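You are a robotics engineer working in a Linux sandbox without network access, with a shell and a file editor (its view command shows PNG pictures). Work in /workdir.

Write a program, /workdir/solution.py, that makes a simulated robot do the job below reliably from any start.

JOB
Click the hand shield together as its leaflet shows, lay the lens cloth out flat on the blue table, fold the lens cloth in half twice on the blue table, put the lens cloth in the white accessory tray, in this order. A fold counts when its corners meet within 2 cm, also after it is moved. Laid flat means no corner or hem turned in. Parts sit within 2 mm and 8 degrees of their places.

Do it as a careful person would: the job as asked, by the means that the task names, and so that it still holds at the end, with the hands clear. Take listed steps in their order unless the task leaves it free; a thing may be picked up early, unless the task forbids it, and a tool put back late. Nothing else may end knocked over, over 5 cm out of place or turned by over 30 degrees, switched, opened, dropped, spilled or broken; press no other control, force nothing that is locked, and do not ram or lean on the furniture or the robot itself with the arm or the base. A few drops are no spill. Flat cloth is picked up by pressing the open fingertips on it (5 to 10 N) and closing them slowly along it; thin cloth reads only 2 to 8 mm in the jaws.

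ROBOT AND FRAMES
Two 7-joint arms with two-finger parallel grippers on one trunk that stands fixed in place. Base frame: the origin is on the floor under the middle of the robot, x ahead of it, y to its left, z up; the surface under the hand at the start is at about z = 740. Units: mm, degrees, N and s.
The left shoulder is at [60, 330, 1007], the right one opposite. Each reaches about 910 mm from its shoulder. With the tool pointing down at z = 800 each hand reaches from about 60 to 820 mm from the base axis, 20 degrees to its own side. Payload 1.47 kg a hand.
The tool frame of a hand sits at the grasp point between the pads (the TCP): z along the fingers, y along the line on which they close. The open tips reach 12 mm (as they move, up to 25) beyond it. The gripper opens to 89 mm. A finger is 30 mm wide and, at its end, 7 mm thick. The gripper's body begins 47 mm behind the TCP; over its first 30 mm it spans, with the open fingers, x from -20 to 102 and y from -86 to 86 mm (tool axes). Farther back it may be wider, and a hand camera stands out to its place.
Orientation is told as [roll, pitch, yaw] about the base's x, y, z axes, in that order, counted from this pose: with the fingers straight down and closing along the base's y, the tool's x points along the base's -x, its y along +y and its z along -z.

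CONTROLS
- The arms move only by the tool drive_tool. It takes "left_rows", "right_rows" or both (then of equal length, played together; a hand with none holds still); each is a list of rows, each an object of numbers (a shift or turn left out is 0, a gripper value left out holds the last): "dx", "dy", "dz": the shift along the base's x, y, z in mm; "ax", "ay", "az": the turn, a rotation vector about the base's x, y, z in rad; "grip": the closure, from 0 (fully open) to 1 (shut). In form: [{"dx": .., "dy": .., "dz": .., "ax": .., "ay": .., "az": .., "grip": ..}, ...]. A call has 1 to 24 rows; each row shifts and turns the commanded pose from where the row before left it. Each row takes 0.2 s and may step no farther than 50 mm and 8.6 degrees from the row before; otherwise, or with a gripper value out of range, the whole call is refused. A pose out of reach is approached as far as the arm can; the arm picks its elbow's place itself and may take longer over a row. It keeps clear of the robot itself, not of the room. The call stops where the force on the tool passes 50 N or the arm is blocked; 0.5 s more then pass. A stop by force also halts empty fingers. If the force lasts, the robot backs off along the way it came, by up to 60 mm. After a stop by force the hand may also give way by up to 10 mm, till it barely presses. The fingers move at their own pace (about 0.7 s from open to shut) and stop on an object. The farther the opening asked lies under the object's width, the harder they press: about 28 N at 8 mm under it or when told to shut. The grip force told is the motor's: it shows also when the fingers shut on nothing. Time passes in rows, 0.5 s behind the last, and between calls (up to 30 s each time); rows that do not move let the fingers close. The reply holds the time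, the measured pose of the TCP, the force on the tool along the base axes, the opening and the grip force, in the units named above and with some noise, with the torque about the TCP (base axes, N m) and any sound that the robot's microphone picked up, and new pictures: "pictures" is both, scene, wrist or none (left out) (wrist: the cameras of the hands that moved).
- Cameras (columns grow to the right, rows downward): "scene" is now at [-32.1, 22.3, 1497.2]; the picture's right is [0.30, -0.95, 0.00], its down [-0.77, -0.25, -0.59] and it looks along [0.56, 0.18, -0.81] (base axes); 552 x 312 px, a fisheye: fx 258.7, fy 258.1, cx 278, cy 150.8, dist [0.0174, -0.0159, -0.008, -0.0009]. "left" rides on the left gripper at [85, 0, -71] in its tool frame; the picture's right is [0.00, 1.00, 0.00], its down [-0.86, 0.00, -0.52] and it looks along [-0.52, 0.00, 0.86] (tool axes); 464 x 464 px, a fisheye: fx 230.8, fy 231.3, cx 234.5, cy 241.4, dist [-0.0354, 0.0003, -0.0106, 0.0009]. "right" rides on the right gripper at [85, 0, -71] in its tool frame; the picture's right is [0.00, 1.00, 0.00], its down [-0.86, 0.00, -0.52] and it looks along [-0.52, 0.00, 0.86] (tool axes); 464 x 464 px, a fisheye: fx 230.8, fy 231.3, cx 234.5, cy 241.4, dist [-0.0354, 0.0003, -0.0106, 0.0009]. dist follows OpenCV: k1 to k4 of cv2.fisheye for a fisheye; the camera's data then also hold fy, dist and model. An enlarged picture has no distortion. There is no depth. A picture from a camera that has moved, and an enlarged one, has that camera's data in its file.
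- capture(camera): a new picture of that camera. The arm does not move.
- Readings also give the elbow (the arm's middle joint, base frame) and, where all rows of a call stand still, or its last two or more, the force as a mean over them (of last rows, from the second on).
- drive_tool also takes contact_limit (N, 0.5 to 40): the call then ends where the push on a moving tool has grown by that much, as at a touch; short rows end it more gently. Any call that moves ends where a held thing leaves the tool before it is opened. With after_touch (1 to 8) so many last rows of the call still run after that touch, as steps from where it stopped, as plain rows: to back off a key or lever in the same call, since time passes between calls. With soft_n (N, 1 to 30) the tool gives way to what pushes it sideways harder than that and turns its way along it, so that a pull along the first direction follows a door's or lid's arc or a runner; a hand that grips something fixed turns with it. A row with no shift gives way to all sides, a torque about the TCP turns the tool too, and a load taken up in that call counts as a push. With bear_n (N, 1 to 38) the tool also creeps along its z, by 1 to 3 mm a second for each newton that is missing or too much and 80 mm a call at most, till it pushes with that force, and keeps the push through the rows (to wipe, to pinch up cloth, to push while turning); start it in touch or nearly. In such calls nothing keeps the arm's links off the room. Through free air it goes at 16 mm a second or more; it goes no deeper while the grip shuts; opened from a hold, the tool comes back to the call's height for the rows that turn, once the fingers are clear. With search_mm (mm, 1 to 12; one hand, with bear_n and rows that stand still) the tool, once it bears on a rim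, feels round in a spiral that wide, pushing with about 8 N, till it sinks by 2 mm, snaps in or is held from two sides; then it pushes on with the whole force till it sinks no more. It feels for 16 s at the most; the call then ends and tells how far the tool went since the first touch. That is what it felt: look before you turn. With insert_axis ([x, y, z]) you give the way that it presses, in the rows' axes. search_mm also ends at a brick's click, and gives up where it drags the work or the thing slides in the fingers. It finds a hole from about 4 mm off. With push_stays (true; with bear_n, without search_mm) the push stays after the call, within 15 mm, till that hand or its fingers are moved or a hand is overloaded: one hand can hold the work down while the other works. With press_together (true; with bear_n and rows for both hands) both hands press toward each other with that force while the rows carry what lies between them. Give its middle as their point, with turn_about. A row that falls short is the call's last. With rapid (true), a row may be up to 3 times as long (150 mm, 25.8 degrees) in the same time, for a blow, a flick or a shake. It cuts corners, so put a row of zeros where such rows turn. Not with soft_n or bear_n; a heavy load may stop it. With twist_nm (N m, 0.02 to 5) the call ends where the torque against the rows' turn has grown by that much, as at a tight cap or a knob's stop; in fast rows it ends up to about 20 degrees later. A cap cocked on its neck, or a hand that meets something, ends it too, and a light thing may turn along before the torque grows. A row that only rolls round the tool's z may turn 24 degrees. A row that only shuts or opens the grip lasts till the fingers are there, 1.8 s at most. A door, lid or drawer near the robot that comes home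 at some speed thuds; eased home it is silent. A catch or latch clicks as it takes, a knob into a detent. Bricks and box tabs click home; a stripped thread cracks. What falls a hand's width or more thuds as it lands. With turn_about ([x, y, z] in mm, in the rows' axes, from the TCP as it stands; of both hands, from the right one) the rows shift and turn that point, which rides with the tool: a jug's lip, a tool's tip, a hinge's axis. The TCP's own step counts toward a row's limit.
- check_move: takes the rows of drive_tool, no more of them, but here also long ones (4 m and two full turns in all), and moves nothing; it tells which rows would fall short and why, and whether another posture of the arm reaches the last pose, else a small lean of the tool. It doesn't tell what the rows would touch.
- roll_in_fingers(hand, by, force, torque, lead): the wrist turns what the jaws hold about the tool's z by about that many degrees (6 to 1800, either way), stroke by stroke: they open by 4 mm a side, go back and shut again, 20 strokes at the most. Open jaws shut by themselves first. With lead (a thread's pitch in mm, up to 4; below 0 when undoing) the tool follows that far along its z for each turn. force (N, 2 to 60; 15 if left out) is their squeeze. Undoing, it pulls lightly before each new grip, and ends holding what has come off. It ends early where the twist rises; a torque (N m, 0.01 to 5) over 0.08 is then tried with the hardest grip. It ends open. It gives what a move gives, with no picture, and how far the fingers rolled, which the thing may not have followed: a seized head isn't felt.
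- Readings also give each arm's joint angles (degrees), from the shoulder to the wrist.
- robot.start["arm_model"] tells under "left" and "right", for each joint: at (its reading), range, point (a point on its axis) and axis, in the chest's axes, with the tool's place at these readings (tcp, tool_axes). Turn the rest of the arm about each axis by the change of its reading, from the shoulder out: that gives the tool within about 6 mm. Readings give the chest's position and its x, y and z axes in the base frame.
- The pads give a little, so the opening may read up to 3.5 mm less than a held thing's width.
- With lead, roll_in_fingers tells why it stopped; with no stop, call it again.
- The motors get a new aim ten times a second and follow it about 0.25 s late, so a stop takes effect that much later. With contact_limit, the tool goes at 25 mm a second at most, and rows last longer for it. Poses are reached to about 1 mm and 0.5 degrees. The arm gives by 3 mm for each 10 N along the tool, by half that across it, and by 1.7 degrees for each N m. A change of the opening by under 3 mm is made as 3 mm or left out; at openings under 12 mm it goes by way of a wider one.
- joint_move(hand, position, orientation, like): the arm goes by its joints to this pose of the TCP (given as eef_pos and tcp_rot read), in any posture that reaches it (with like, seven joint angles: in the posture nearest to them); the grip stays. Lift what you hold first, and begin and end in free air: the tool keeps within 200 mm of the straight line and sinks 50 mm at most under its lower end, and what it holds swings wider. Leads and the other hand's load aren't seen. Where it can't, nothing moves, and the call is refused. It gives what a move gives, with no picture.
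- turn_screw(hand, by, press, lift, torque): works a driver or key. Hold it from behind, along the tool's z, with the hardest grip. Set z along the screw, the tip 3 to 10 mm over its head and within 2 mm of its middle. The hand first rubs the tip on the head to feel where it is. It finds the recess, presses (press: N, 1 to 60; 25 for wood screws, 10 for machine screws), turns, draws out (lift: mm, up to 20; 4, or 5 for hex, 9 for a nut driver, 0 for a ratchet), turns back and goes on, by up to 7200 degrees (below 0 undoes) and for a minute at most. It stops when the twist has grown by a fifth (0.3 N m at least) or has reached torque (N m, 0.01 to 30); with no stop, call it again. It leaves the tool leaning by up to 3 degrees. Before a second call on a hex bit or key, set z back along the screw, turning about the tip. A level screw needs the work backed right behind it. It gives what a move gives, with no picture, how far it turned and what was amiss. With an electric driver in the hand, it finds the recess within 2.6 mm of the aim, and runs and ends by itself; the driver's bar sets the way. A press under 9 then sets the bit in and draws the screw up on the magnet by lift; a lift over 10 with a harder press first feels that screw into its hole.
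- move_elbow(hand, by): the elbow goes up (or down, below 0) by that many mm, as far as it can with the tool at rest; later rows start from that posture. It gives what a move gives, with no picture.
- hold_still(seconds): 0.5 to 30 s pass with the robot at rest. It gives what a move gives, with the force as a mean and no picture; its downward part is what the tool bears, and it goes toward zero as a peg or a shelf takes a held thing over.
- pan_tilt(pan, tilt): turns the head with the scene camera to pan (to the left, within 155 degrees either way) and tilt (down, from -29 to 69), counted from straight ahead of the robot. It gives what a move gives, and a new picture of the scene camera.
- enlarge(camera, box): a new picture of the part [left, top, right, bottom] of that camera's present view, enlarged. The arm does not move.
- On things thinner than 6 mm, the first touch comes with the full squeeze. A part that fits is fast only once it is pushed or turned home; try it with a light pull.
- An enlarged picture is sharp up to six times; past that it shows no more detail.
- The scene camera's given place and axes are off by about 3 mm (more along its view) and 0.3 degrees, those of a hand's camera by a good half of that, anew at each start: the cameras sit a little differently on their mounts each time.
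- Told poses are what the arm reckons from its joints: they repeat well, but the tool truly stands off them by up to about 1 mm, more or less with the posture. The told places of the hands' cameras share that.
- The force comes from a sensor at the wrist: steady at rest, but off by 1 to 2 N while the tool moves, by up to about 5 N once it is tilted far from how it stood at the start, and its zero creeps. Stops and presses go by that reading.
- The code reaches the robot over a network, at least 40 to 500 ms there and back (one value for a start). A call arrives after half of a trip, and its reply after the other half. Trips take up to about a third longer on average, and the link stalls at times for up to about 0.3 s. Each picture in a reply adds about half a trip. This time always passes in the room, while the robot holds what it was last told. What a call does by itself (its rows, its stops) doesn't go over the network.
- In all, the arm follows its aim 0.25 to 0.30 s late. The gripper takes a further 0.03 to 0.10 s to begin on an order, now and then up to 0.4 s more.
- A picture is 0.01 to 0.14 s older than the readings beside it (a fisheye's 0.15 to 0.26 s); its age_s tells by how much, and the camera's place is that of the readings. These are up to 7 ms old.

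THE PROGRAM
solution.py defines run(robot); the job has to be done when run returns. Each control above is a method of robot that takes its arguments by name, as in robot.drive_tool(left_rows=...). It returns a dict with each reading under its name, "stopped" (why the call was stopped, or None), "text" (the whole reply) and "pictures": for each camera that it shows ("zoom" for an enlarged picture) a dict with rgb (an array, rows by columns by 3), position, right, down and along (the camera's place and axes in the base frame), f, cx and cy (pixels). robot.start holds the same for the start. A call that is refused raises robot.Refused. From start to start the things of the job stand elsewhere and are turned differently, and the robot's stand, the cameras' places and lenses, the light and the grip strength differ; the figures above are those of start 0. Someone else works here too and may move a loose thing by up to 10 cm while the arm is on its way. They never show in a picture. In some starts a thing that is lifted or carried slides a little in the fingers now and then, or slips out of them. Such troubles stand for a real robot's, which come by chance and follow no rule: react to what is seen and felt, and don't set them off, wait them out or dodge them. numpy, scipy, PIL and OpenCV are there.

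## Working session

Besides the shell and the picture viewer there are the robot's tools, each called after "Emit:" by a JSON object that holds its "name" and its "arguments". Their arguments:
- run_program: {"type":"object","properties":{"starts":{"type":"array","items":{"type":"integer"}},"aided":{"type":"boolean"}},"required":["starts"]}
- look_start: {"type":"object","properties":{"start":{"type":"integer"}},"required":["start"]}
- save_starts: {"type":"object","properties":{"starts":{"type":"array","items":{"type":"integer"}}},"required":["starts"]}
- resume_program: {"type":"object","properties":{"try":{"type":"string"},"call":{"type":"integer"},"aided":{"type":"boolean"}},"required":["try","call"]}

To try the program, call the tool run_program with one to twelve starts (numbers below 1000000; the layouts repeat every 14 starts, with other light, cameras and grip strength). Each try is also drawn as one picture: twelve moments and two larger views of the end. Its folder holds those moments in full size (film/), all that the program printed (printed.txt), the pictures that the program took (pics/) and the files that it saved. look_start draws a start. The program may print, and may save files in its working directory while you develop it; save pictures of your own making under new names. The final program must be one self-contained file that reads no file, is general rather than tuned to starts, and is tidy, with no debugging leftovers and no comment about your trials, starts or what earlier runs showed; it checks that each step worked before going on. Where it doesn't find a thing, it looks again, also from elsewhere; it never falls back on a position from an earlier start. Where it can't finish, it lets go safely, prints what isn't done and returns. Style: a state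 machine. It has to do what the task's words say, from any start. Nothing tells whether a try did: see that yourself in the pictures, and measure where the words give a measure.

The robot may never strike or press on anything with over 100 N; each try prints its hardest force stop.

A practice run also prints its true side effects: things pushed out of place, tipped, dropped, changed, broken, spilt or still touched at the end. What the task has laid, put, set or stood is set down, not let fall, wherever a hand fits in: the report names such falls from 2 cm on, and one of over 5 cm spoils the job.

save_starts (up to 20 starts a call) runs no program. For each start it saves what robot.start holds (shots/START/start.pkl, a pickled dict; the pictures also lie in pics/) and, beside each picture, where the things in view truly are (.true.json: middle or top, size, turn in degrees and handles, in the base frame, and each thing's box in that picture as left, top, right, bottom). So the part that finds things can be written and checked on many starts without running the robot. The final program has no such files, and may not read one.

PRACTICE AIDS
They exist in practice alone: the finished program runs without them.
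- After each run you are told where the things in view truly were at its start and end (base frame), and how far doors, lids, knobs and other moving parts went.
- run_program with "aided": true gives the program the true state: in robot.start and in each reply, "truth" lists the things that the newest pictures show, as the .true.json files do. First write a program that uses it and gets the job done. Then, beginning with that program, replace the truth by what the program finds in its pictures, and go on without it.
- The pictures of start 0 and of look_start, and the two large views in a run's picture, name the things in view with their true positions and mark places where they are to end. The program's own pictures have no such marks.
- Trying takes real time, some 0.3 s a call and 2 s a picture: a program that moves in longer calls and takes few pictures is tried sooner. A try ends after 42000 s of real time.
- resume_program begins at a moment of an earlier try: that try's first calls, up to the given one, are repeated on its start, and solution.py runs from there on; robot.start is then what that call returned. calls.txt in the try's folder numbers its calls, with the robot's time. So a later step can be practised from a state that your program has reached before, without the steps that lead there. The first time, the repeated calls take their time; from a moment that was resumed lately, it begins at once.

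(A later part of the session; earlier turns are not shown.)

```bash
cd /workdir; wc -l dev/*.py; cat dev/fold.py
```

```text
    86 dev/a1.py
   380 dev/asm.py
   329 dev/asm_029.py
  1163 dev/asm_only_032.py
    58 dev/base.py
    34 dev/cal.py
    11 dev/chk.py
   120 dev/cl.py
   321 dev/cl2.py
   320 dev/cl3.py
    39 dev/clear.py
   236 dev/cloth0.py
   406 dev/core.py
   383 dev/core_029.py
   324 dev/core_old.py
    62 dev/dbg.py
    18 dev/e1.py
    54 dev/e10.py
    71 dev/e11.py
    72 dev/e12.py
    26 dev/e13.py
    46 dev/e14.py
    81 dev/e15.py
    95 dev/e16.py
    21 dev/e17.py
     7 dev/e18.py
    28 dev/e2.py
    16 dev/e20.py
    15 dev/e21.py
    26 dev/e3.py
   107 dev/e4.py
    35 dev/e5.py
    29 dev/e6.py
    30 dev/e7.py
     8 dev/e8.py
    41 dev/e9.py
    96 dev/edges.py
    76 dev/f2.py
    42 dev/fake.py
   131 dev/fold.py
    10 dev/ident.py
     6 dev/ids.py
    14 dev/mont.py
    22 dev/off.py
    17 dev/ov.py
    24 dev/sh2.py
    68 dev/shape.py
     9 dev/sv.py
    17 dev/t1.py
    26 dev/t10.py
    20 dev/t11.py
    13 dev/t12.py
    14 dev/t13.py
    12 dev/t2.py
    13 dev/t20.py
     8 dev/t3.py
    15 dev/t4.py
    24 dev/t5.py
    10 dev/t6.py
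    16 dev/t7.py
    18 dev/t8.py
    16 dev/t9.py
    86 dev/top_asm.py
    66 dev/tray.py
    14 dev/v1.py
     9 dev/v10.py
    44 dev/v11.py
    25 dev/v12.py
    35 dev/v13.py
    14 dev/v14.py
    11 dev/v15.py
    17 dev/v16.py
    14 dev/v17.py
    29 dev/v2.py
    24 dev/v3.py
    21 dev/v4.py
    19 dev/v5.py
     8 dev/v6.py
    15 dev/v7.py
    10 dev/v8.py
    25 dev/v9.py
   240 dev/vis.py
   229 dev/vis_029.py
  6790 total
class Cloth:
    """Spreading the lens cloth, folding it and drawing it into the tray."""

    def __init__(self, rig, zone):
        self.rig, self.zone, self.left, self.right = rig, zone, rig.left, rig.right
        self.shape = None

    @property
    def span(self):
        return length(tip_of(self.left) - tip_of(self.right))

    def check_hold(self, arms):
        if not all(map(has_cloth, arms)):
            raise Trouble("the cloth has slipped from the fingers")

    def both(self, pairs, speed=220.0):
        """Take the right and the left hand through pairs of stances."""
        follow({self.right: [pair[0] for pair in pairs], self.left: [pair[1] for pair in pairs]}, speed)

    def clear_right(self):
        now = stance_of(self.right)
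        if now[1] > self.zone(0, -200)[1] or now[2] < TABLE + 200:
            follow({self.right: [shifted(now, dy=-25, dz=max(0, TABLE + 115 - now[2])), stance(self.zone(10, -150, 150), now[3], 15, 90),
                                 stance(self.zone(10, -230, 250), 225)]})

    def survey(self):
        self.clear_right()
        plan = Plan(look_over(self.left, self.zone(170, 195), 350), self.zone(170, 195), 235, TABLE + 2)
        self.shape = Shape(plan, plan.y > self.zone(0, -25)[1])
        return self.shape

    def crease(self, right, way, span, height, leans):
        """The stances of the two hands that hold a crease from this point of the zone along a bearing."""
        ends = self.zone(*right), self.zone(*right) + span * heading(way)
        return [stance(at(end, TABLE + height), way + 180, lean, 90) for end, lean in zip(ends, leans)]

    def fold_once(self):
        """Lift the cloth by both ends of its middle line, turn it, and lay the two halves down on each other."""
        right, left = self.right, self.left
        corners = self.shape.rectangle()
        a, b = (corners[0] + corners[3]) / 2, (corners[1] + corners[2]) / 2
        line = unit(b - a)
        places = {right: footing(right, a + 14 * line, bearing(line) + 180, 30), left: footing(left, b - 8 * line, bearing(line) + 180, -12)}
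        follow({arm: [shifted(place, dz=110)] for arm, place in places.items()})
        if pinch(places, 50):
            raise Trouble("the fingers have not caught the cloth")
        held = stance_of(right), stance_of(left)
        span, start = length(held[1][:2] - held[0][:2]) - 1, held[0][:2] - self.zone.origin
        v = min(215, 520 - self.zone.origin[1])
        self.both([[shifted(place, dz=150) for place in held]]
                  + [self.crease(start + s * ([10, v] - start), bearing(line) * (1 - s) + 10 * s, span, 170, (25 + 33 * s, 58 * s ** 3))
                     for s in (0.2, 0.4, 0.6, 0.8, 1)], 150)
        self.check_hold(self.rig.arms)
        peek(self.rig, 'hang1', self.zone(150, 200))
        self.both([self.crease((10 + 14 * s, v + s * (30 - v)), 10 - 3 * s, span, height, 2 * [58 - 34 * s])
                   for s, height in ((0, 141), (0.3, 121), (0.58, 82), (0.84, 32), (1, 13))], 100)
        ct(self.rig, 'laid1')
        let_go(self.rig.arms)

    def bare_lower_hem(self, crease, hem):
        """Draw the upper layer back with the right hand until the left hand's camera sees the lower hem stay behind."""
        right, line, drawn = self.right, unit(hem - crease), 0.0
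        hem = see(self.left, hem, 30).hem(hem, line)
        press([right], 3)
        for step in (20, 8):
            press([right], 3, right.rows(right.aim - at(step * line, 0), speed=25))
            last, hem = hem, see(self.left, hem, 30).hem(hem, line)
            drawn += 0.65 * step - (last - hem) @ line
            log('drag', step, 'hem moved', (hem - last) @ line, 'bare', drawn)
            if drawn > 7:
                break
        return hem

    def fold_again(self):
        """The same with the strip. The fingers catch only the layer that they stand on, so the lower hem is laid bare."""
        right, left = self.right, self.left
        corners = self.shape.rectangle()
        a, b = (corners[0] + corners[3]) / 2, (corners[1] + corners[2]) / 2
        line = unit(b - a)
        way = bearing(line)
        places = {right: footing(right, a + max(28, self.zone(0, 60)[1] - a[1]) * line, way + 180, 47), left: footing(left, b, way + 180, 3)}
        follow({right: [shifted(places[right], dz=110), poised(places[right], 50)],
                left: [shifted(places[left], dz=130), shifted(places[left], dz=45)]}, opening=50)
        hem = self.bare_lower_hem(a, b)
        follow({left: [poised(footing(left, hem - 6 * line, way + 180, 3), 50)]})
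        see(left, hem, 30)
        if gather(self.rig.arms):
            raise Trouble("the fingers have not caught the cloth")
        log('GRIP', left.opening, right.opening); see(left, hem, 50); right.look()
        held = stance_of(right), stance_of(left)
        span, rise = length(held[1][:2] - held[0][:2]), held[0][2] - held[1][2]
        leans = length(held[0][4:]), 3

        def pair(place, toward, height):
            first, second = self.crease(place, toward, span, height, leans)
            return shifted(first, dz=rise), second

        start = held[0][:2] - self.zone.origin
        self.both([pair(start, way, 140), pair((60, 52), 94, 165), pair((-38, 55), 90, 160)], 130)
        self.check_hold(self.rig.arms)
        peek(self.rig, 'hang2', self.zone(0, 120))
        self.both([pair((-38, 55), 90, 105), pair((20, 55), 90, 85), pair((130, 55), 90, 28), pair((178, 55), 90, 13)], 100)
        peek(self.rig, 'laid2', self.zone(100, 120), 60)
        let_go(self.rig.arms)

    def draw_into(self, tray):
        """Draw the folded cloth by its closed corner, which ties all layers, round to the tray and in along its diagonal."""
        left = self.left
        corners = self.shape.rectangle()
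        way = bearing(corners[3] - corners[1])
        contact = corners[3] - 27 * heading(way)
        place = footing(left, contact, way + 180, -6)
        left.travel(*pose_at(left, shifted(place, dz=90)))
        if pinch({left: place}, 46):
            raise Trouble("the fingers have not caught the cloth")
        log('GRIP', left.opening); left.look()
        entry = tray.yaw + 135
        start, end = place[:2], tray.origin[:2] + 58 * heading(entry)
        knots = np.array([start, start + 95 * heading(way + 50), self.zone(305, 150), self.zone(305, 290), end - 250 * heading(entry), end])
        points = interpolate.BSpline([0, 0, 0, 0, 0.35, 0.6, 1, 1, 1, 1], knots, 3)(np.linspace(0, 1, 33))
        path = []
        for before, point in zip(points, points[1:]):
            way += math.degrees(length(point - before) / 121 * math.sin(math.radians(bearing(point - before) - way)))
            path.append(stance(at(point, TABLE + np.interp(length(point - end), [0, 110, 190, 260, 330], [18, 36, 50, 50, 24])), way + 180, 6, way + 180))
        for part in (path[:11], path[11:21], path[21:]):
            follow({left: part}, 160)
            peek(self.rig, 'drag', part[-1][:2], 60)
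        press([left], 3, [{}, {}, {"grip": grip_for(50)}, {}])
        left.move(left.aim + 80 * UP)
```

```bash
cd /workdir; cat dev/cloth0.py; cat dev/tray.py
```

```text
# ---------------------------------------------------------------- seeing the cloth

SIDE = 293.0


def yellow(rgb):
    r, g, b = shades(rgb)
    return (g - b > 0.16 * g + 4) & (g > 0.7 * r) & (r > 0.95 * g) & ((g - b > 0.36 * g) | (r > 245))


def across(way):
    """A quarter turn to the right."""
    return np.array([way[1], -way[0]])


class Shape:
    """The cloth's outline in a plan."""

    def __init__(self, plan, zone=True):
        self.plan = plan
        r, g, b = shades(plan.rgb)
        sure = biggest(ndimage.binary_opening(yellow(plan.rgb) & plan.seen & zone, iterations=2))
        pale = (r - b > 4) & (g > 0.7 * r) & plan.seen & zone
        self.mask = ndimage.binary_fill_holes(ndimage.binary_dilation(sure, iterations=int(6 / plan.step), mask=pale | sure))
        self.area = self.mask.sum() * plan.step ** 2
        if self.area < 200:
            raise Trouble("the cloth is not in view")
        contours = cv2.findContours(self.mask.astype(np.uint8), cv2.RETR_EXTERNAL, cv2.CHAIN_APPROX_NONE)[0]
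        self.outline = plan.place(max(contours, key=len)[:, 0])
        self.middle = self.centre_of(self.mask)

    def centre_of(self, mask):
        return np.array([self.plan.x[mask].mean(), self.plan.y[mask].mean()])

    def within(self, point, radius):
        return self.mask & (np.hypot(self.plan.x - point[0], self.plan.y - point[1]) < radius)

    def extreme(self, way, near=(0, 0), radius=np.inf):
        """The point of the outline that lies farthest along a way."""
        distance = np.linalg.norm(self.outline - near, axis=1)
        points = self.outline[distance <= max(radius, distance.min() + 10)]
        return points[np.argmax(points @ way)]

    def inward(self, tip):
        return unit(self.centre_of(self.within(tip, 45)) - tip)

    def angle(self, tip, radius=30):
        """How wide the outline's corner at this point is, in degrees."""
        return 360 * self.within(tip, radius).sum() * self.plan.step ** 2 / (math.pi * radius ** 2)

    def gap(self, point):
        """How far a point lies outside the cloth."""
        return max(0.0, -cv2.pointPolygonTest(self.outline.astype(np.float32), tuple(map(float, point)), True))

    def hem(self, point, outward):
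        """Where the outline crosses the line through a point."""
        offsets = self.outline - point
        near = (np.abs(offsets @ across(outward)) < 16) & (np.abs(offsets @ outward) < 28)
        if not near.any():
            raise Trouble("the hem is not where it was")
        return point + outward * np.median(offsets[near] @ outward)

    def rectangle(self):
        """The corners of the rectangle on which the sides lie: near right, near left, far left, far right."""
        slant = wrap(cv2.minAreaRect(self.outline.astype(np.float32))[2], 90)
        for _ in range(3):
            axes = np.array([heading(slant), heading(slant + 90)])
            local = (self.outline - self.middle) @ axes.T
            ends, turns, weights = np.zeros((2, 2)), [], []
            for k, j in np.ndindex(2, 2):
                along, out = local[:, 1 - k], local[:, k]
                side = (np.abs(along) < 0.7 * np.abs(along).max()) & ((2 * j - 1) * out > 0.5 * ((2 * j - 1) * out).max())
                if side.sum() < 10:
                    raise Trouble("the cloth has no four sides")
                ends[k, j] = np.median(out[side])
                turns.append(np.polyfit(along[side], out[side], 1)[0] * (2 * k - 1))
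                weights.append(float(side.sum()) ** 2)
            slant += math.degrees(np.average(turns, weights=weights))
        return np.array([self.middle + [ends[0, i], ends[1, j]] @ axes for i, j in ((0, 0), (0, 1), (1, 1), (1, 0))])

    def misfit(self, corners):
        """How far the cloth stays short of a rectangle's corners and sides, and how far it sticks out of it."""
        sides = [self.gap(a + s * (b - a)) for a, b in zip(corners, np.roll(corners, 1, 0)) for s in np.linspace(0.15, 0.85, 12)]
        out = -min(cv2.pointPolygonTest(corners.astype(np.float32), tuple(map(float, p)), True) for p in self.outline[::3])
        return max(self.gap(corner) for corner in corners), max(sides), out

    def foothold(self, target, opening, yaw, lean, allowed):
        """The place nearest to the target at which the low edges of both fingertips stand on the cloth."""
        plan = self.plan
        reach = int((opening / 2 + 16) / plan.step)
        grid = np.moveaxis(np.mgrid[-reach:reach + 1, -reach:reach + 1], 0, 2) * plan.step
        ahead, aside = grid @ heading(yaw - 180) * np.sign(lean), grid @ heading(yaw + 90)
        good = self.mask & allowed
        for finger in (aside - opening / 2, -aside - opening / 2):
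            sole = ((ahead >= -2) & (ahead <= 6) & (finger >= -2) & (finger <= 7)).astype(np.float32)
            good &= cv2.filter2D(self.mask.astype(np.float32), -1, sole / sole.sum(), borderType=cv2.BORDER_CONSTANT) >= 0.92
        if not good.any():
            raise Trouble("the fingertips find no room on the cloth")
        cell = np.unravel_index(np.argmin(np.where(good, np.hypot(plan.x - target[0], plan.y - target[1]), np.inf)), good.shape)
        return np.array([plan.x[cell], plan.y[cell]])


# ---------------------------------------------------------------- handling cloth

TIP = 25.0
WRIST_REACH = 622.0


def stance(tip, yaw, lean=0.0, toward=0.0):
    """How a hand stands: the middle of its fingertips, its yaw, and its lean as a vector."""
    return np.r_[tip, yaw, lean * heading(toward)]


def shifted(place, dx=0.0, dy=0.0, dz=0.0):
    return place + [dx, dy, dz, 0, 0, 0]


def axes_at(place):
    return tool(place[3], length(place[4:]), bearing(place[4:]))


def azimuth(arm, point):
    return bearing(np.asarray(point[:2]) - arm.model.shoulder[:2])


def wrist_distance(arm, tip, along):
    flange = tip - 272 * along - arm.model.shoulder
    return length(flange - 76 * unit(flange - along * (flange @ along)))


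def pose_at(arm, place):
    """The tool's position and axes for a stance, leant outward as far as the reach asks for."""
    best = None
    for extra in range(70):
        axes = axes_at(place + np.r_[0, 0, 0, 0, extra * heading(azimuth(arm, place))])
        distance = wrist_distance(arm, place[:3], axes[:, 2])
        if best is None or distance < best[0] - 0.3:
            best = distance, axes
        if distance <= WRIST_REACH:
            break
    return place[:3] - TIP * best[1][:, 2], best[1]


def tip_of(arm):
    return arm.aim + TIP * arm.aim_axes[:, 2]


def stance_of(arm, yaw=230.0):
    """The commanded stance, with its yaw told within half a turn of this one."""
    along = arm.aim_axes[:, 2]
    lean, toward = math.degrees(math.acos(min(1, -along[2]))), bearing(along)
    upright = turn(at(heading(toward - 90), 0), -lean) @ arm.aim_axes[:, 0]
    return stance(tip_of(arm), yaw + wrap(bearing(upright) + 180 - yaw), lean, toward)


def footing(arm, contact, yaw, lean):
    """The stance in which the low edge of the fingertips stands on the contact. A positive lean raises the camera."""
    def leant(by):
        return stance(at(contact, TABLE) + 14 * np.sign(by) * tool(yaw, by, yaw - 180)[:, 0], yaw, by, yaw - 180)

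    while 0 < lean < 48 and wrist_distance(arm, leant(lean)[:3], axes_at(leant(lean))[:, 2]) > WRIST_REACH - 1:
        lean += 1
    return leant(lean)


def follow(paths, speed=220.0, opening=None, **options):
    """Take each hand through its stances, the hands in step."""
    plan = {arm: [] for arm in paths}
    last = {arm: stance_of(arm, path[0][3]) for arm, path in paths.items()}
    for goals in zip(*paths.values()):
        legs = {arm: goal - last[arm] for arm, goal in zip(paths, goals)}
        count = max(math.ceil(max(length(leg[:3]) / (0.2 * speed), length(leg[3:]) / 7.8, 1)) for leg in legs.values())
        for share in np.arange(1, count + 1) / count:
            poses = {arm: pose_at(arm, last[arm] + share * leg) for arm, leg in legs.items()}
            parts = max(math.ceil(max(length(position - arm.aim) / 49.5, length(rotvec(axes @ arm.aim_axes.T)) / 0.148, 1))
                        for arm, (position, axes) in poses.items())
            for arm, pose in poses.items():
                plan[arm] += arm.rows(*pose, opening, count=parts)
        last = dict(zip(paths, goals))
    return next(iter(paths)).rig.drive(plan, **options)


def poised(place, opening, height=4.0):
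    """The stance that holds the opened fingertips so high over their place; they shorten as they open."""
    short = TIP - np.interp(opening, [0, 28, 51, 63, 75, 88], [24.7, 25.2, 22.9, 20.6, 17.6, 12.6])
    return shifted(place, *(short * axes_at(place)[:, 2] + height * UP))


def press(arms, force, rows=3 * [{}]):
    """Bear down on the table while the rows play."""
    arms[0].rig.drive({arm: rows for arm in arms}, bear_n=force, insert_axis=[0, 0, -1])


def has_cloth(arm):
    return arm.opening > 0.25 and arm.reading("grasp_force") > 1


def gather(arms):
    """Press the open fingertips on the cloth, close them along it and lift a little: the hands that have got nothing."""
    press(arms, 8)
    arms[0].rig.drive({arm: [{"grip": 1.0}, {}] for arm in arms})
    arms[0].rig.drive({arm: arm.rows(arm.aim + 12 * UP, count=2) for arm in arms})
    for arm in arms:
        arm.sync()
    return [arm for arm in arms if not has_cloth(arm)]


def pinch(places, opening):
    follow({arm: [poised(place, opening, 28), poised(place, opening)] for arm, place in places.items()}, opening=opening)
    return gather(list(places))


def let_go(arms, opening=26.0):
    """Open a little, draw the fingers off along themselves and rise."""
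    arms[0].rig.drive({arm: arm.rows(opening=opening) + [{}] + arm.rows(arm.aim - 30 * arm.aim_axes[:, 2], speed=80)
                       + arm.rows(arm.aim + 40 * UP) for arm in arms})


def see(arm, point, half):
    """The cloth round a point, as this hand's camera shows it."""
    arm.drive([{}])
    pic = arm.look(square(point, half, TABLE) if half < 80 else None)
    return Shape(Plan(pic, point, half + 10, TABLE + 2, 0.5 if half < 80 else 1.0))


def look_over(arm, point, height):
    """Hold the hand's camera high over a point."""
    for lean in (6, 12, 20, 28, 36):
        axes = tool(180, lean, 0)
        position = at(point, TABLE + height) - axes @ CAMERA_IN_TOOL + [0.7 * height * math.tan(math.radians(8 - lean)), 0, 0]
        if wrist_distance(arm, position + TIP * axes[:, 2], axes[:, 2]) <= WRIST_REACH:
            break
    arm.travel(position, axes)
    return arm.look()


# ---------------------------------------------------------------- the tray and the free part of the table

def unblue(rgb):
    r, _, b = shades(rgb)
    return np.minimum(r - b, 0)


def blue(rgb):
    r, g, b = shades(rgb)
    return (b > 1.25 * r + 4) & (b > g)


def white(rgb):
    high, low = shades(rgb).max(0), shades(rgb).min(0)
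    return (high - low < 0.17 * high) & (high > 90)


TRAY = Model("white tray", unblue, [slab(220, 220, 0, 30)])


class Zone:
    """The free part of the table, counted from its front edge and from the left edge of the board."""

    def __init__(self, origin):
        self.origin = np.array(origin, float)

    def __call__(self, u, v, height=None):
        return self.origin + [u, v] if height is None else at(self.origin + [u, v], TABLE + height)


class Tray:
    """The tray stands close to the cloth, so it is slid aside by its rim while the cloth is spread."""

    def __init__(self, rig, zone):
        self.arm, self.zone = rig.left, zone
        self.home = self.pose = None
        self.aside = level(zone(130, 512), TABLE, 0)

    def find(self):
        guess = self.zone(190, 440) if self.pose is None else self.pose.origin[:2]
        for offset in ((0, -40), (-40, 40), (20, -130)):
            pic = look_over(self.arm, guess + offset, 330)
            plan = Plan(pic, self.zone(230, 450), (228, 260), TABLE + 22, 2.0)
            mask = biggest(ndimage.binary_opening(white(plan.rgb) & plan.seen & ((plan.x < self.zone(375, 0)[0]) | (plan.y > self.zone(0, 330)[1])), iterations=1))
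            if hull(mask).sum() * plan.step ** 2 > 30000:
                corners = oblong(plan, mask)
                pose, share = TRAY.fit(pic, level(corners.mean(0), TABLE, wrap(bearing(corners[1] - corners[0]), 90)), reaches=(14, 7, 4, 3))
                if share > 0.6:
                    self.pose, self.home = pose, self.home or pose
                    return pic
        raise Trouble("the tray is not in sight")

    def stands_at(self, goal, within):
        return length(self.pose.origin - goal.origin) < within and abs(wrap(self.pose.yaw - goal.yaw, 90)) < 0.6 * within

    def slide_to(self, goal):
        arm = self.arm
        grasp, release = (Pose(pose([0, -107.5, 38]), tool(pose.yaw + 180)) for pose in (self.pose, goal))
        arm.travel(grasp.origin + 90 * UP, grasp.axes, 40)
        arm.drive(arm.rows(grasp.origin, speed=150) + arm.rows(opening=0))
        if arm.opening > 1.5:
            arm.move(release.origin, release.axes, speed=120)
            self.pose = goal
        arm.drive(arm.rows(opening=30) + arm.rows(arm.aim + 85 * UP))
```

```bash
cd /workdir; cat dev/core.py
```

```text
import math
from enum import Enum

import cv2
import numpy as np
from scipy import interpolate, ndimage, optimize
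from scipy.spatial.transform import Rotation

DOWN = np.diag([-1.0, 1.0, -1.0])
UP = np.array([0.0, 0.0, 1.0])
CAMERA_IN_TOOL = np.array([85.0, 0.0, -71.0])
STILL = [{}, {}]
TABLE = 740.0


class Trouble(Exception):
    """A step did not work."""


# ---------------------------------------------------------------- geometry

def unit(v):
    v = np.asarray(v, float)
    return v / max(np.linalg.norm(v), 1e-9)


def length(v):
    return float(np.linalg.norm(v))


def at(xy, z):
    return np.array([xy[0], xy[1], z], float)


def heading(degrees):
    return np.array([math.cos(math.radians(degrees)), math.sin(math.radians(degrees))])


def bearing(v):
    return math.degrees(math.atan2(v[1], v[0]))


def wrap(degrees, period=360.0):
    return (degrees + period / 2) % period - period / 2


def turn(axis, degrees):
    return Rotation.from_rotvec(unit(axis) * math.radians(degrees)).as_matrix()


def rotvec(matrix):
    return Rotation.from_matrix(matrix).as_rotvec()


def tool(yaw, lean=0.0, toward=0.0):
    """Fingers down, turned by yaw, then leant so that they point toward a bearing."""
    return turn(at(heading(toward - 90), 0), lean) @ turn(UP, yaw) @ DOWN


def frame(along, closing):
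    """The tool's axes from the way the fingers point and the line on which they close."""
    z = unit(along)
    y = unit(closing - z * np.dot(closing, z))
    return np.column_stack([np.cross(y, z), y, z])


def angles_of(axes):
    return [float(a) for a in Rotation.from_matrix(axes @ DOWN.T).as_euler("xyz", degrees=True)]


def grip_for(opening):
    return float(np.clip(1 - opening / 88.8, 0, 1))


class Pose:
    """Where a thing is: its origin and its axes."""

    def __init__(self, origin, axes=np.eye(3)):
        self.origin, self.axes = np.array(origin, float), axes

    @property
    def yaw(self):
        return bearing(self.axes[:, 0])

    @property
    def tilt(self):
        return math.degrees(math.acos(np.clip(self.axes[2, 2], -1, 1)))

    def __call__(self, points):
        return self.origin + np.asarray(points, float) @ self.axes.T

    def __matmul__(self, other):
        return Pose(self(other.origin), self.axes @ other.axes)

    def inverse(self):
        return Pose(-self.origin @ self.axes, self.axes.T)

    def nudged(self, by):
        """Shifted (mm) and turned (degrees) along its own axes."""
        return self @ Pose(by[:3], Rotation.from_rotvec(by[3:], degrees=True).as_matrix())


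def level(xy, z, yaw):
    return Pose(at(xy, z), turn(UP, yaw))


# ---------------------------------------------------------------- cameras

def project(pic, points):
    d = np.asarray(points, float) - pic["position"]
    x, y, z = d @ pic["right"], d @ pic["down"], d @ pic["along"]
    if pic.get("model") == "fisheye":
        r = np.maximum(np.hypot(x, y), 1e-9)
        t = np.arctan2(r, z)
        s = t * np.polyval(np.r_[pic["dist"][::-1], 1], t * t) / r
    else:
        s = 1 / np.maximum(z, 1e-6)
    return np.stack([pic["cx"] + pic["f"] * x * s, pic["cy"] + pic.get("fy", pic["f"]) * y * s], -1)


def rays(pic, pixels):
    pixels = np.asarray(pixels, float)
    x = (pixels[..., 0] - pic["cx"]) / pic["f"]
    y = (pixels[..., 1] - pic["cy"]) / pic.get("fy", pic["f"])
    z = np.ones_like(x)
    if pic.get("model") == "fisheye":
        r = np.maximum(np.hypot(x, y), 1e-9)
        t = r.copy()
        for _ in range(8):
            t = r / np.polyval(np.r_[pic["dist"][::-1], 1], np.minimum(t, 1.5) ** 2)
        x, y, z = x * np.sin(t) / r, y * np.sin(t) / r, np.cos(t)
    d = x[..., None] * pic["right"] + y[..., None] * pic["down"] + z[..., None] * pic["along"]
    return d / np.linalg.norm(d, axis=-1, keepdims=True)


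def on_plane(pic, pixels, z):
    d = rays(pic, pixels)
    return pic["position"] + d * ((z - pic["position"][2]) / d[..., 2])[..., None]


def mounted(pic, hand):
    """A hand camera's data with the tool at this pose."""
    return dict(pic, position=hand(CAMERA_IN_TOOL), right=hand.axes[:, 1],
                down=hand.axes @ [-0.856, 0, -0.517], along=hand.axes @ [-0.517, 0, 0.856])


def box_round(pic, points):
    """The part of the picture that holds these points."""
    pixels = project(pic, points)
    height, width = pic["rgb"].shape[:2]
    low = np.clip(pixels.min(0), 0, [width - 20, height - 20])
    high = np.clip(pixels.max(0), low + 20, [width, height])
    return [int(low[0]), int(low[1]), int(high[0]), int(high[1])]


def square(centre, half, z):
    return np.array([[centre[0] + a * half, centre[1] + b * half, z] for a in (-1, 0, 1) for b in (-1, 0, 1)])


class Plan:
    """A picture redrawn on a level plane as seen from above: rows run along x, columns along y."""

    def __init__(self, pic, centre, half, z, step=1.0):
        self.pic, self.z, self.step = pic, z, step
        half = np.broadcast_to(half, 2)
        self.origin = np.asarray(centre[:2], float) - half
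        i, j = np.mgrid[:int(2 * half[0] / step) + 1, :int(2 * half[1] / step) + 1]
        self.x, self.y = self.origin[0] + i * step, self.origin[1] + j * step
        pixels = project(pic, np.dstack([self.x, self.y, np.full(i.shape, z)])).astype(np.float32)
        height, width = pic["rgb"].shape[:2]
        self.seen = (pixels >= 0).all(2) & (pixels[..., 0] <= width - 1) & (pixels[..., 1] <= height - 1)
        self.rgb = cv2.remap(np.ascontiguousarray(pic["rgb"]), pixels[..., 0], pixels[..., 1], cv2.INTER_LINEAR)

    def place(self, cells):
        """Base x, y of (column, row) cells."""
        return self.origin + np.asarray(cells, float)[..., ::-1] * self.step

    def cell(self, xy):
        return ((np.asarray(xy, float)[..., :2] - self.origin) / self.step)[..., ::-1]


# ---------------------------------------------------------------- arms

class Kinematics:
    """The arm's own model: where the tool is for given joints, and the reverse."""

    def __init__(self, model, chest, chest_axes):
        axes = np.array(chest_axes, float).T
        self.zero = np.radians(model["at"])
        self.limits = np.radians(model["range"])
        self.points = np.array(model["point"]) @ axes.T + chest
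        self.axes = np.array([unit(axes @ a) for a in model["axis"]])
        self.tcp = axes @ model["tcp"] + chest
        self.tool = axes @ np.array(model["tool_axes"]).T
        self.shoulder = self.points[0]

    def forward(self, joints):
        spin, shift = np.eye(3), np.zeros(3)
        points, axes = [], []
        turns = Rotation.from_rotvec(self.axes * (joints - self.zero)[:, None]).as_matrix()
        for point, axis, step in zip(self.points, self.axes, turns):
            points.append(spin @ point + shift)
            axes.append(spin @ axis)
            shift = shift + spin @ (point - step @ point)
            spin = spin @ step
        return spin @ self.tcp + shift, spin @ self.tool, np.array(points), np.array(axes)

    def solve(self, position, axes, seed):
        """Joints near the seed that reach the pose, or None."""
        joints = np.array(seed, float)
        for _ in range(60):
            p, r, points, joint_axes = self.forward(joints)
            error = np.r_[(position - p) / 300, rotvec(axes @ r.T)]
            if length(error) < 1e-3:
                return joints
            jacobian = np.vstack([np.cross(joint_axes, p - points).T / 300, joint_axes.T])
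            step = jacobian.T @ np.linalg.solve(jacobian @ jacobian.T + 2e-3 * np.eye(6), error)
            joints = joints + step * min(1, 0.4 / max(np.abs(step).max(), 1e-9))
        return None

    def margin(self, joints):
        """Degrees left to the nearest joint limit or to the stretched elbow."""
        room = np.minimum(joints - self.limits[:, 0], self.limits[:, 1] - joints)
        return float(min(np.degrees(room).min(), np.degrees(joints[3]) - 22))

    def posture(self, position, axes):
        """Elbow-up joints for the pose, or None."""
        reach = position - self.shoulder
        first = math.radians(bearing(reach)) * self.axes[0][2]
        best = None
        for last in (-2.0, 0.0, 2.0):
            joints = self.solve(position, axes, [first, 0.3, 0, 1.7, 0, 1.2, last])
            if joints is not None:
                joints[6] = wrap(joints[6], 2 * math.pi)
                cost = abs(joints[2]) + abs(joints[4])
                if self.margin(joints) > 0 and (best is None or cost < best[0]):
                    best = cost, joints
        return None if best is None else best[1]

    def ease(self, hand):
        """The margin of the joints with the tool at this pose."""
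        joints = self.posture(hand.origin, hand.axes)
        return -1.0 if joints is None else self.margin(joints)


class Arm:
    """One arm with its camera. It keeps track of the commanded pose, from which drive_tool's rows count."""

    def __init__(self, rig, name):
        start = rig.robot.start
        self.rig, self.name, self.side = rig, name, 1 if name == "left" else -1
        self.model = Kinematics(start["arm_model"][name], np.array(start["chest position"]), start["chest axes"])
        self.lens, self.eye = None, CAMERA_IN_TOOL
        self.sync()

    def reading(self, key):
        return self.rig.last[f"{self.name}_{key}"]

    @property
    def position(self):
        return np.array(self.reading("eef_pos"), float)

    @property
    def axes(self):
        return Rotation.from_euler("xyz", self.reading("tcp_rot"), degrees=True).as_matrix() @ DOWN

    @property
    def pose(self):
        return Pose(self.position, self.axes)

    @property
    def joints(self):
        return np.radians(self.reading("joint angles"))

    @property
    def opening(self):
        return float(self.reading("grip_width"))

    @property
    def force(self):
        return np.array(self.reading("wrist_force"), float)

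    @property
    def torque(self):
        return 1000 * np.array(self.reading("torque"), float)

    def holds(self, width):
        return abs(self.opening - width) < 4.5 and self.reading("grasp_force") > 6

    @property
    def loaded(self):
        return self.opening > 15 and self.reading("grasp_force") > 6

    def sync(self):
        self.aim, self.aim_axes = self.position, self.axes

    def rows(self, position=None, axes=None, opening=None, speed=240.0, count=None):
        """Rows for a straight move from the commanded pose, which is moved on to its end."""
        position = self.aim if position is None else np.asarray(position, float)
        axes = self.aim_axes if axes is None else axes
        shift, spin = position - self.aim, rotvec(axes @ self.aim_axes.T)
        count = count or max(1, math.ceil(length(shift) / (0.2 * speed)), math.ceil(length(spin) / 0.145))
        row = dict(zip(("dx", "dy", "dz", "ax", "ay", "az"), map(float, np.r_[shift, spin] / count)))
        if opening is not None:
            row["grip"] = grip_for(opening)
        self.aim, self.aim_axes = position.copy(), axes
        return [dict(row) for _ in range(count)]

    def drive(self, rows, **options):
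        return self.rig.drive({self: rows}, **options)

    def move(self, position=None, axes=None, opening=None, speed=240.0, **options):
        return self.drive(self.rows(position, axes, opening, speed), **options)

    def home_in(self, goal):
        """Correct the command until the readings show the goal, along the tool's x."""
        for _ in range(3):
            way = goal.axes[:, 0]
            miss = (goal.origin - self.position) @ way
            if abs(miss) < 0.6:
                return
            self.drive(self.rows(self.aim + 0.7 * miss * way) + STILL)

    def feel(self, position, limit=4.0):
        """Move slowly; tells whether the tool touched something on the way."""
        return bool(self.move(position, speed=25, contact_limit=limit)["stopped"])

    def travel(self, position, axes, opening=None):
        """Go through free air to a pose, by the joints where a straight move would wind up the wrist."""
        position = np.asarray(position, float)
        goal = self.model.posture(position, axes)
        if goal is None:
            raise Trouble(f"the {self.name} hand does not reach {np.round(position)}")
        if np.abs(goal - self.joints)[[2, 4]].max() > 1.2 or not self.passable(position, axes):
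            self.move(at(self.aim, max(self.aim[2], 910)))
            self.aim, self.aim_axes = at(position, max(position[2], 910)), axes
            self.rig.call([self], "joint_move", hand=self.name, position=self.aim.tolist(),
                          orientation=angles_of(axes), like=np.degrees(goal).tolist())
            self.sync()
        self.drive(self.rows(position, axes, opening) + STILL)

    def passable(self, position, axes):
        """Whether the joints keep off their limits on the straight way to a pose."""
        joints, spin = self.joints, rotvec(axes @ self.aim_axes.T)
        count = max(1, math.ceil(length(position - self.aim) / 120), math.ceil(length(spin) / 0.5))
        for s in np.arange(1, count + 1) / count:
            joints = self.model.solve(self.aim + s * (position - self.aim),
                                      Rotation.from_rotvec(s * spin).as_matrix() @ self.aim_axes, joints)
            if joints is None or self.model.margin(joints) < 3:
                return False
        return True

    def park(self):
        self.travel([330, 480 * self.side, 1020], tool(180))

    def look(self, points=None):
        """A picture of the hand's camera, enlarged round the points if there are any."""
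        if points is None:
            pic = self.rig.capture(self.name)
        else:
            pic = self.rig.enlarge(self.name, box_round(mounted(self.lens, self.pose), points))
        return dict(pic, position=self.pose(self.eye))


class Rig:
    """The robot with its two arms and its latest readings."""

    def __init__(self, robot):
        self.robot, self.last, self.snapped = robot, robot.start, False
        self.arms = self.left, self.right = Arm(self, "left"), Arm(self, "right")

    def note(self, reply):
        self.last = {**self.last, **reply}
        self.snapped |= "snap" in reply["text"]
        return reply

    def call(self, arms, control, **arguments):
        """Use a control that moves these arms."""
        try:
            return self.note(getattr(self.robot, control)(**arguments))
        except self.robot.Refused as refusal:
            for arm in arms:
                arm.sync()
            raise Trouble(str(refusal)) from refusal

    def drive(self, plan, **options):
        """Play rows for one or both arms. Any stop but an expected touch is a Trouble."""
        count = max(len(rows) for rows in plan.values())
        plan = {arm: rows + [{}] * (count - len(rows)) for arm, rows in plan.items()}
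        for first in range(0, count, 24):
            part = {f"{arm.name}_rows": rows[first:first + 24] for arm, rows in plan.items()}
            reply = self.call(plan, "drive_tool", **part, **options)
            if reply["stopped"]:
                break
        for arm in plan:
            if reply["stopped"] or "bear_n" in options or length(arm.aim - arm.position) > 12 + length(arm.force):
                arm.sync()
        if reply["stopped"] and not ("contact_limit" in options and "changed by" in reply["stopped"]):
            raise Trouble(reply["stopped"])
        return reply

    def capture(self, camera):
        return self.robot.capture(camera=camera)["pictures"][camera]

    def enlarge(self, camera, box):
        return self.robot.enlarge(camera=camera, box=box)["pictures"]["zoom"]
```

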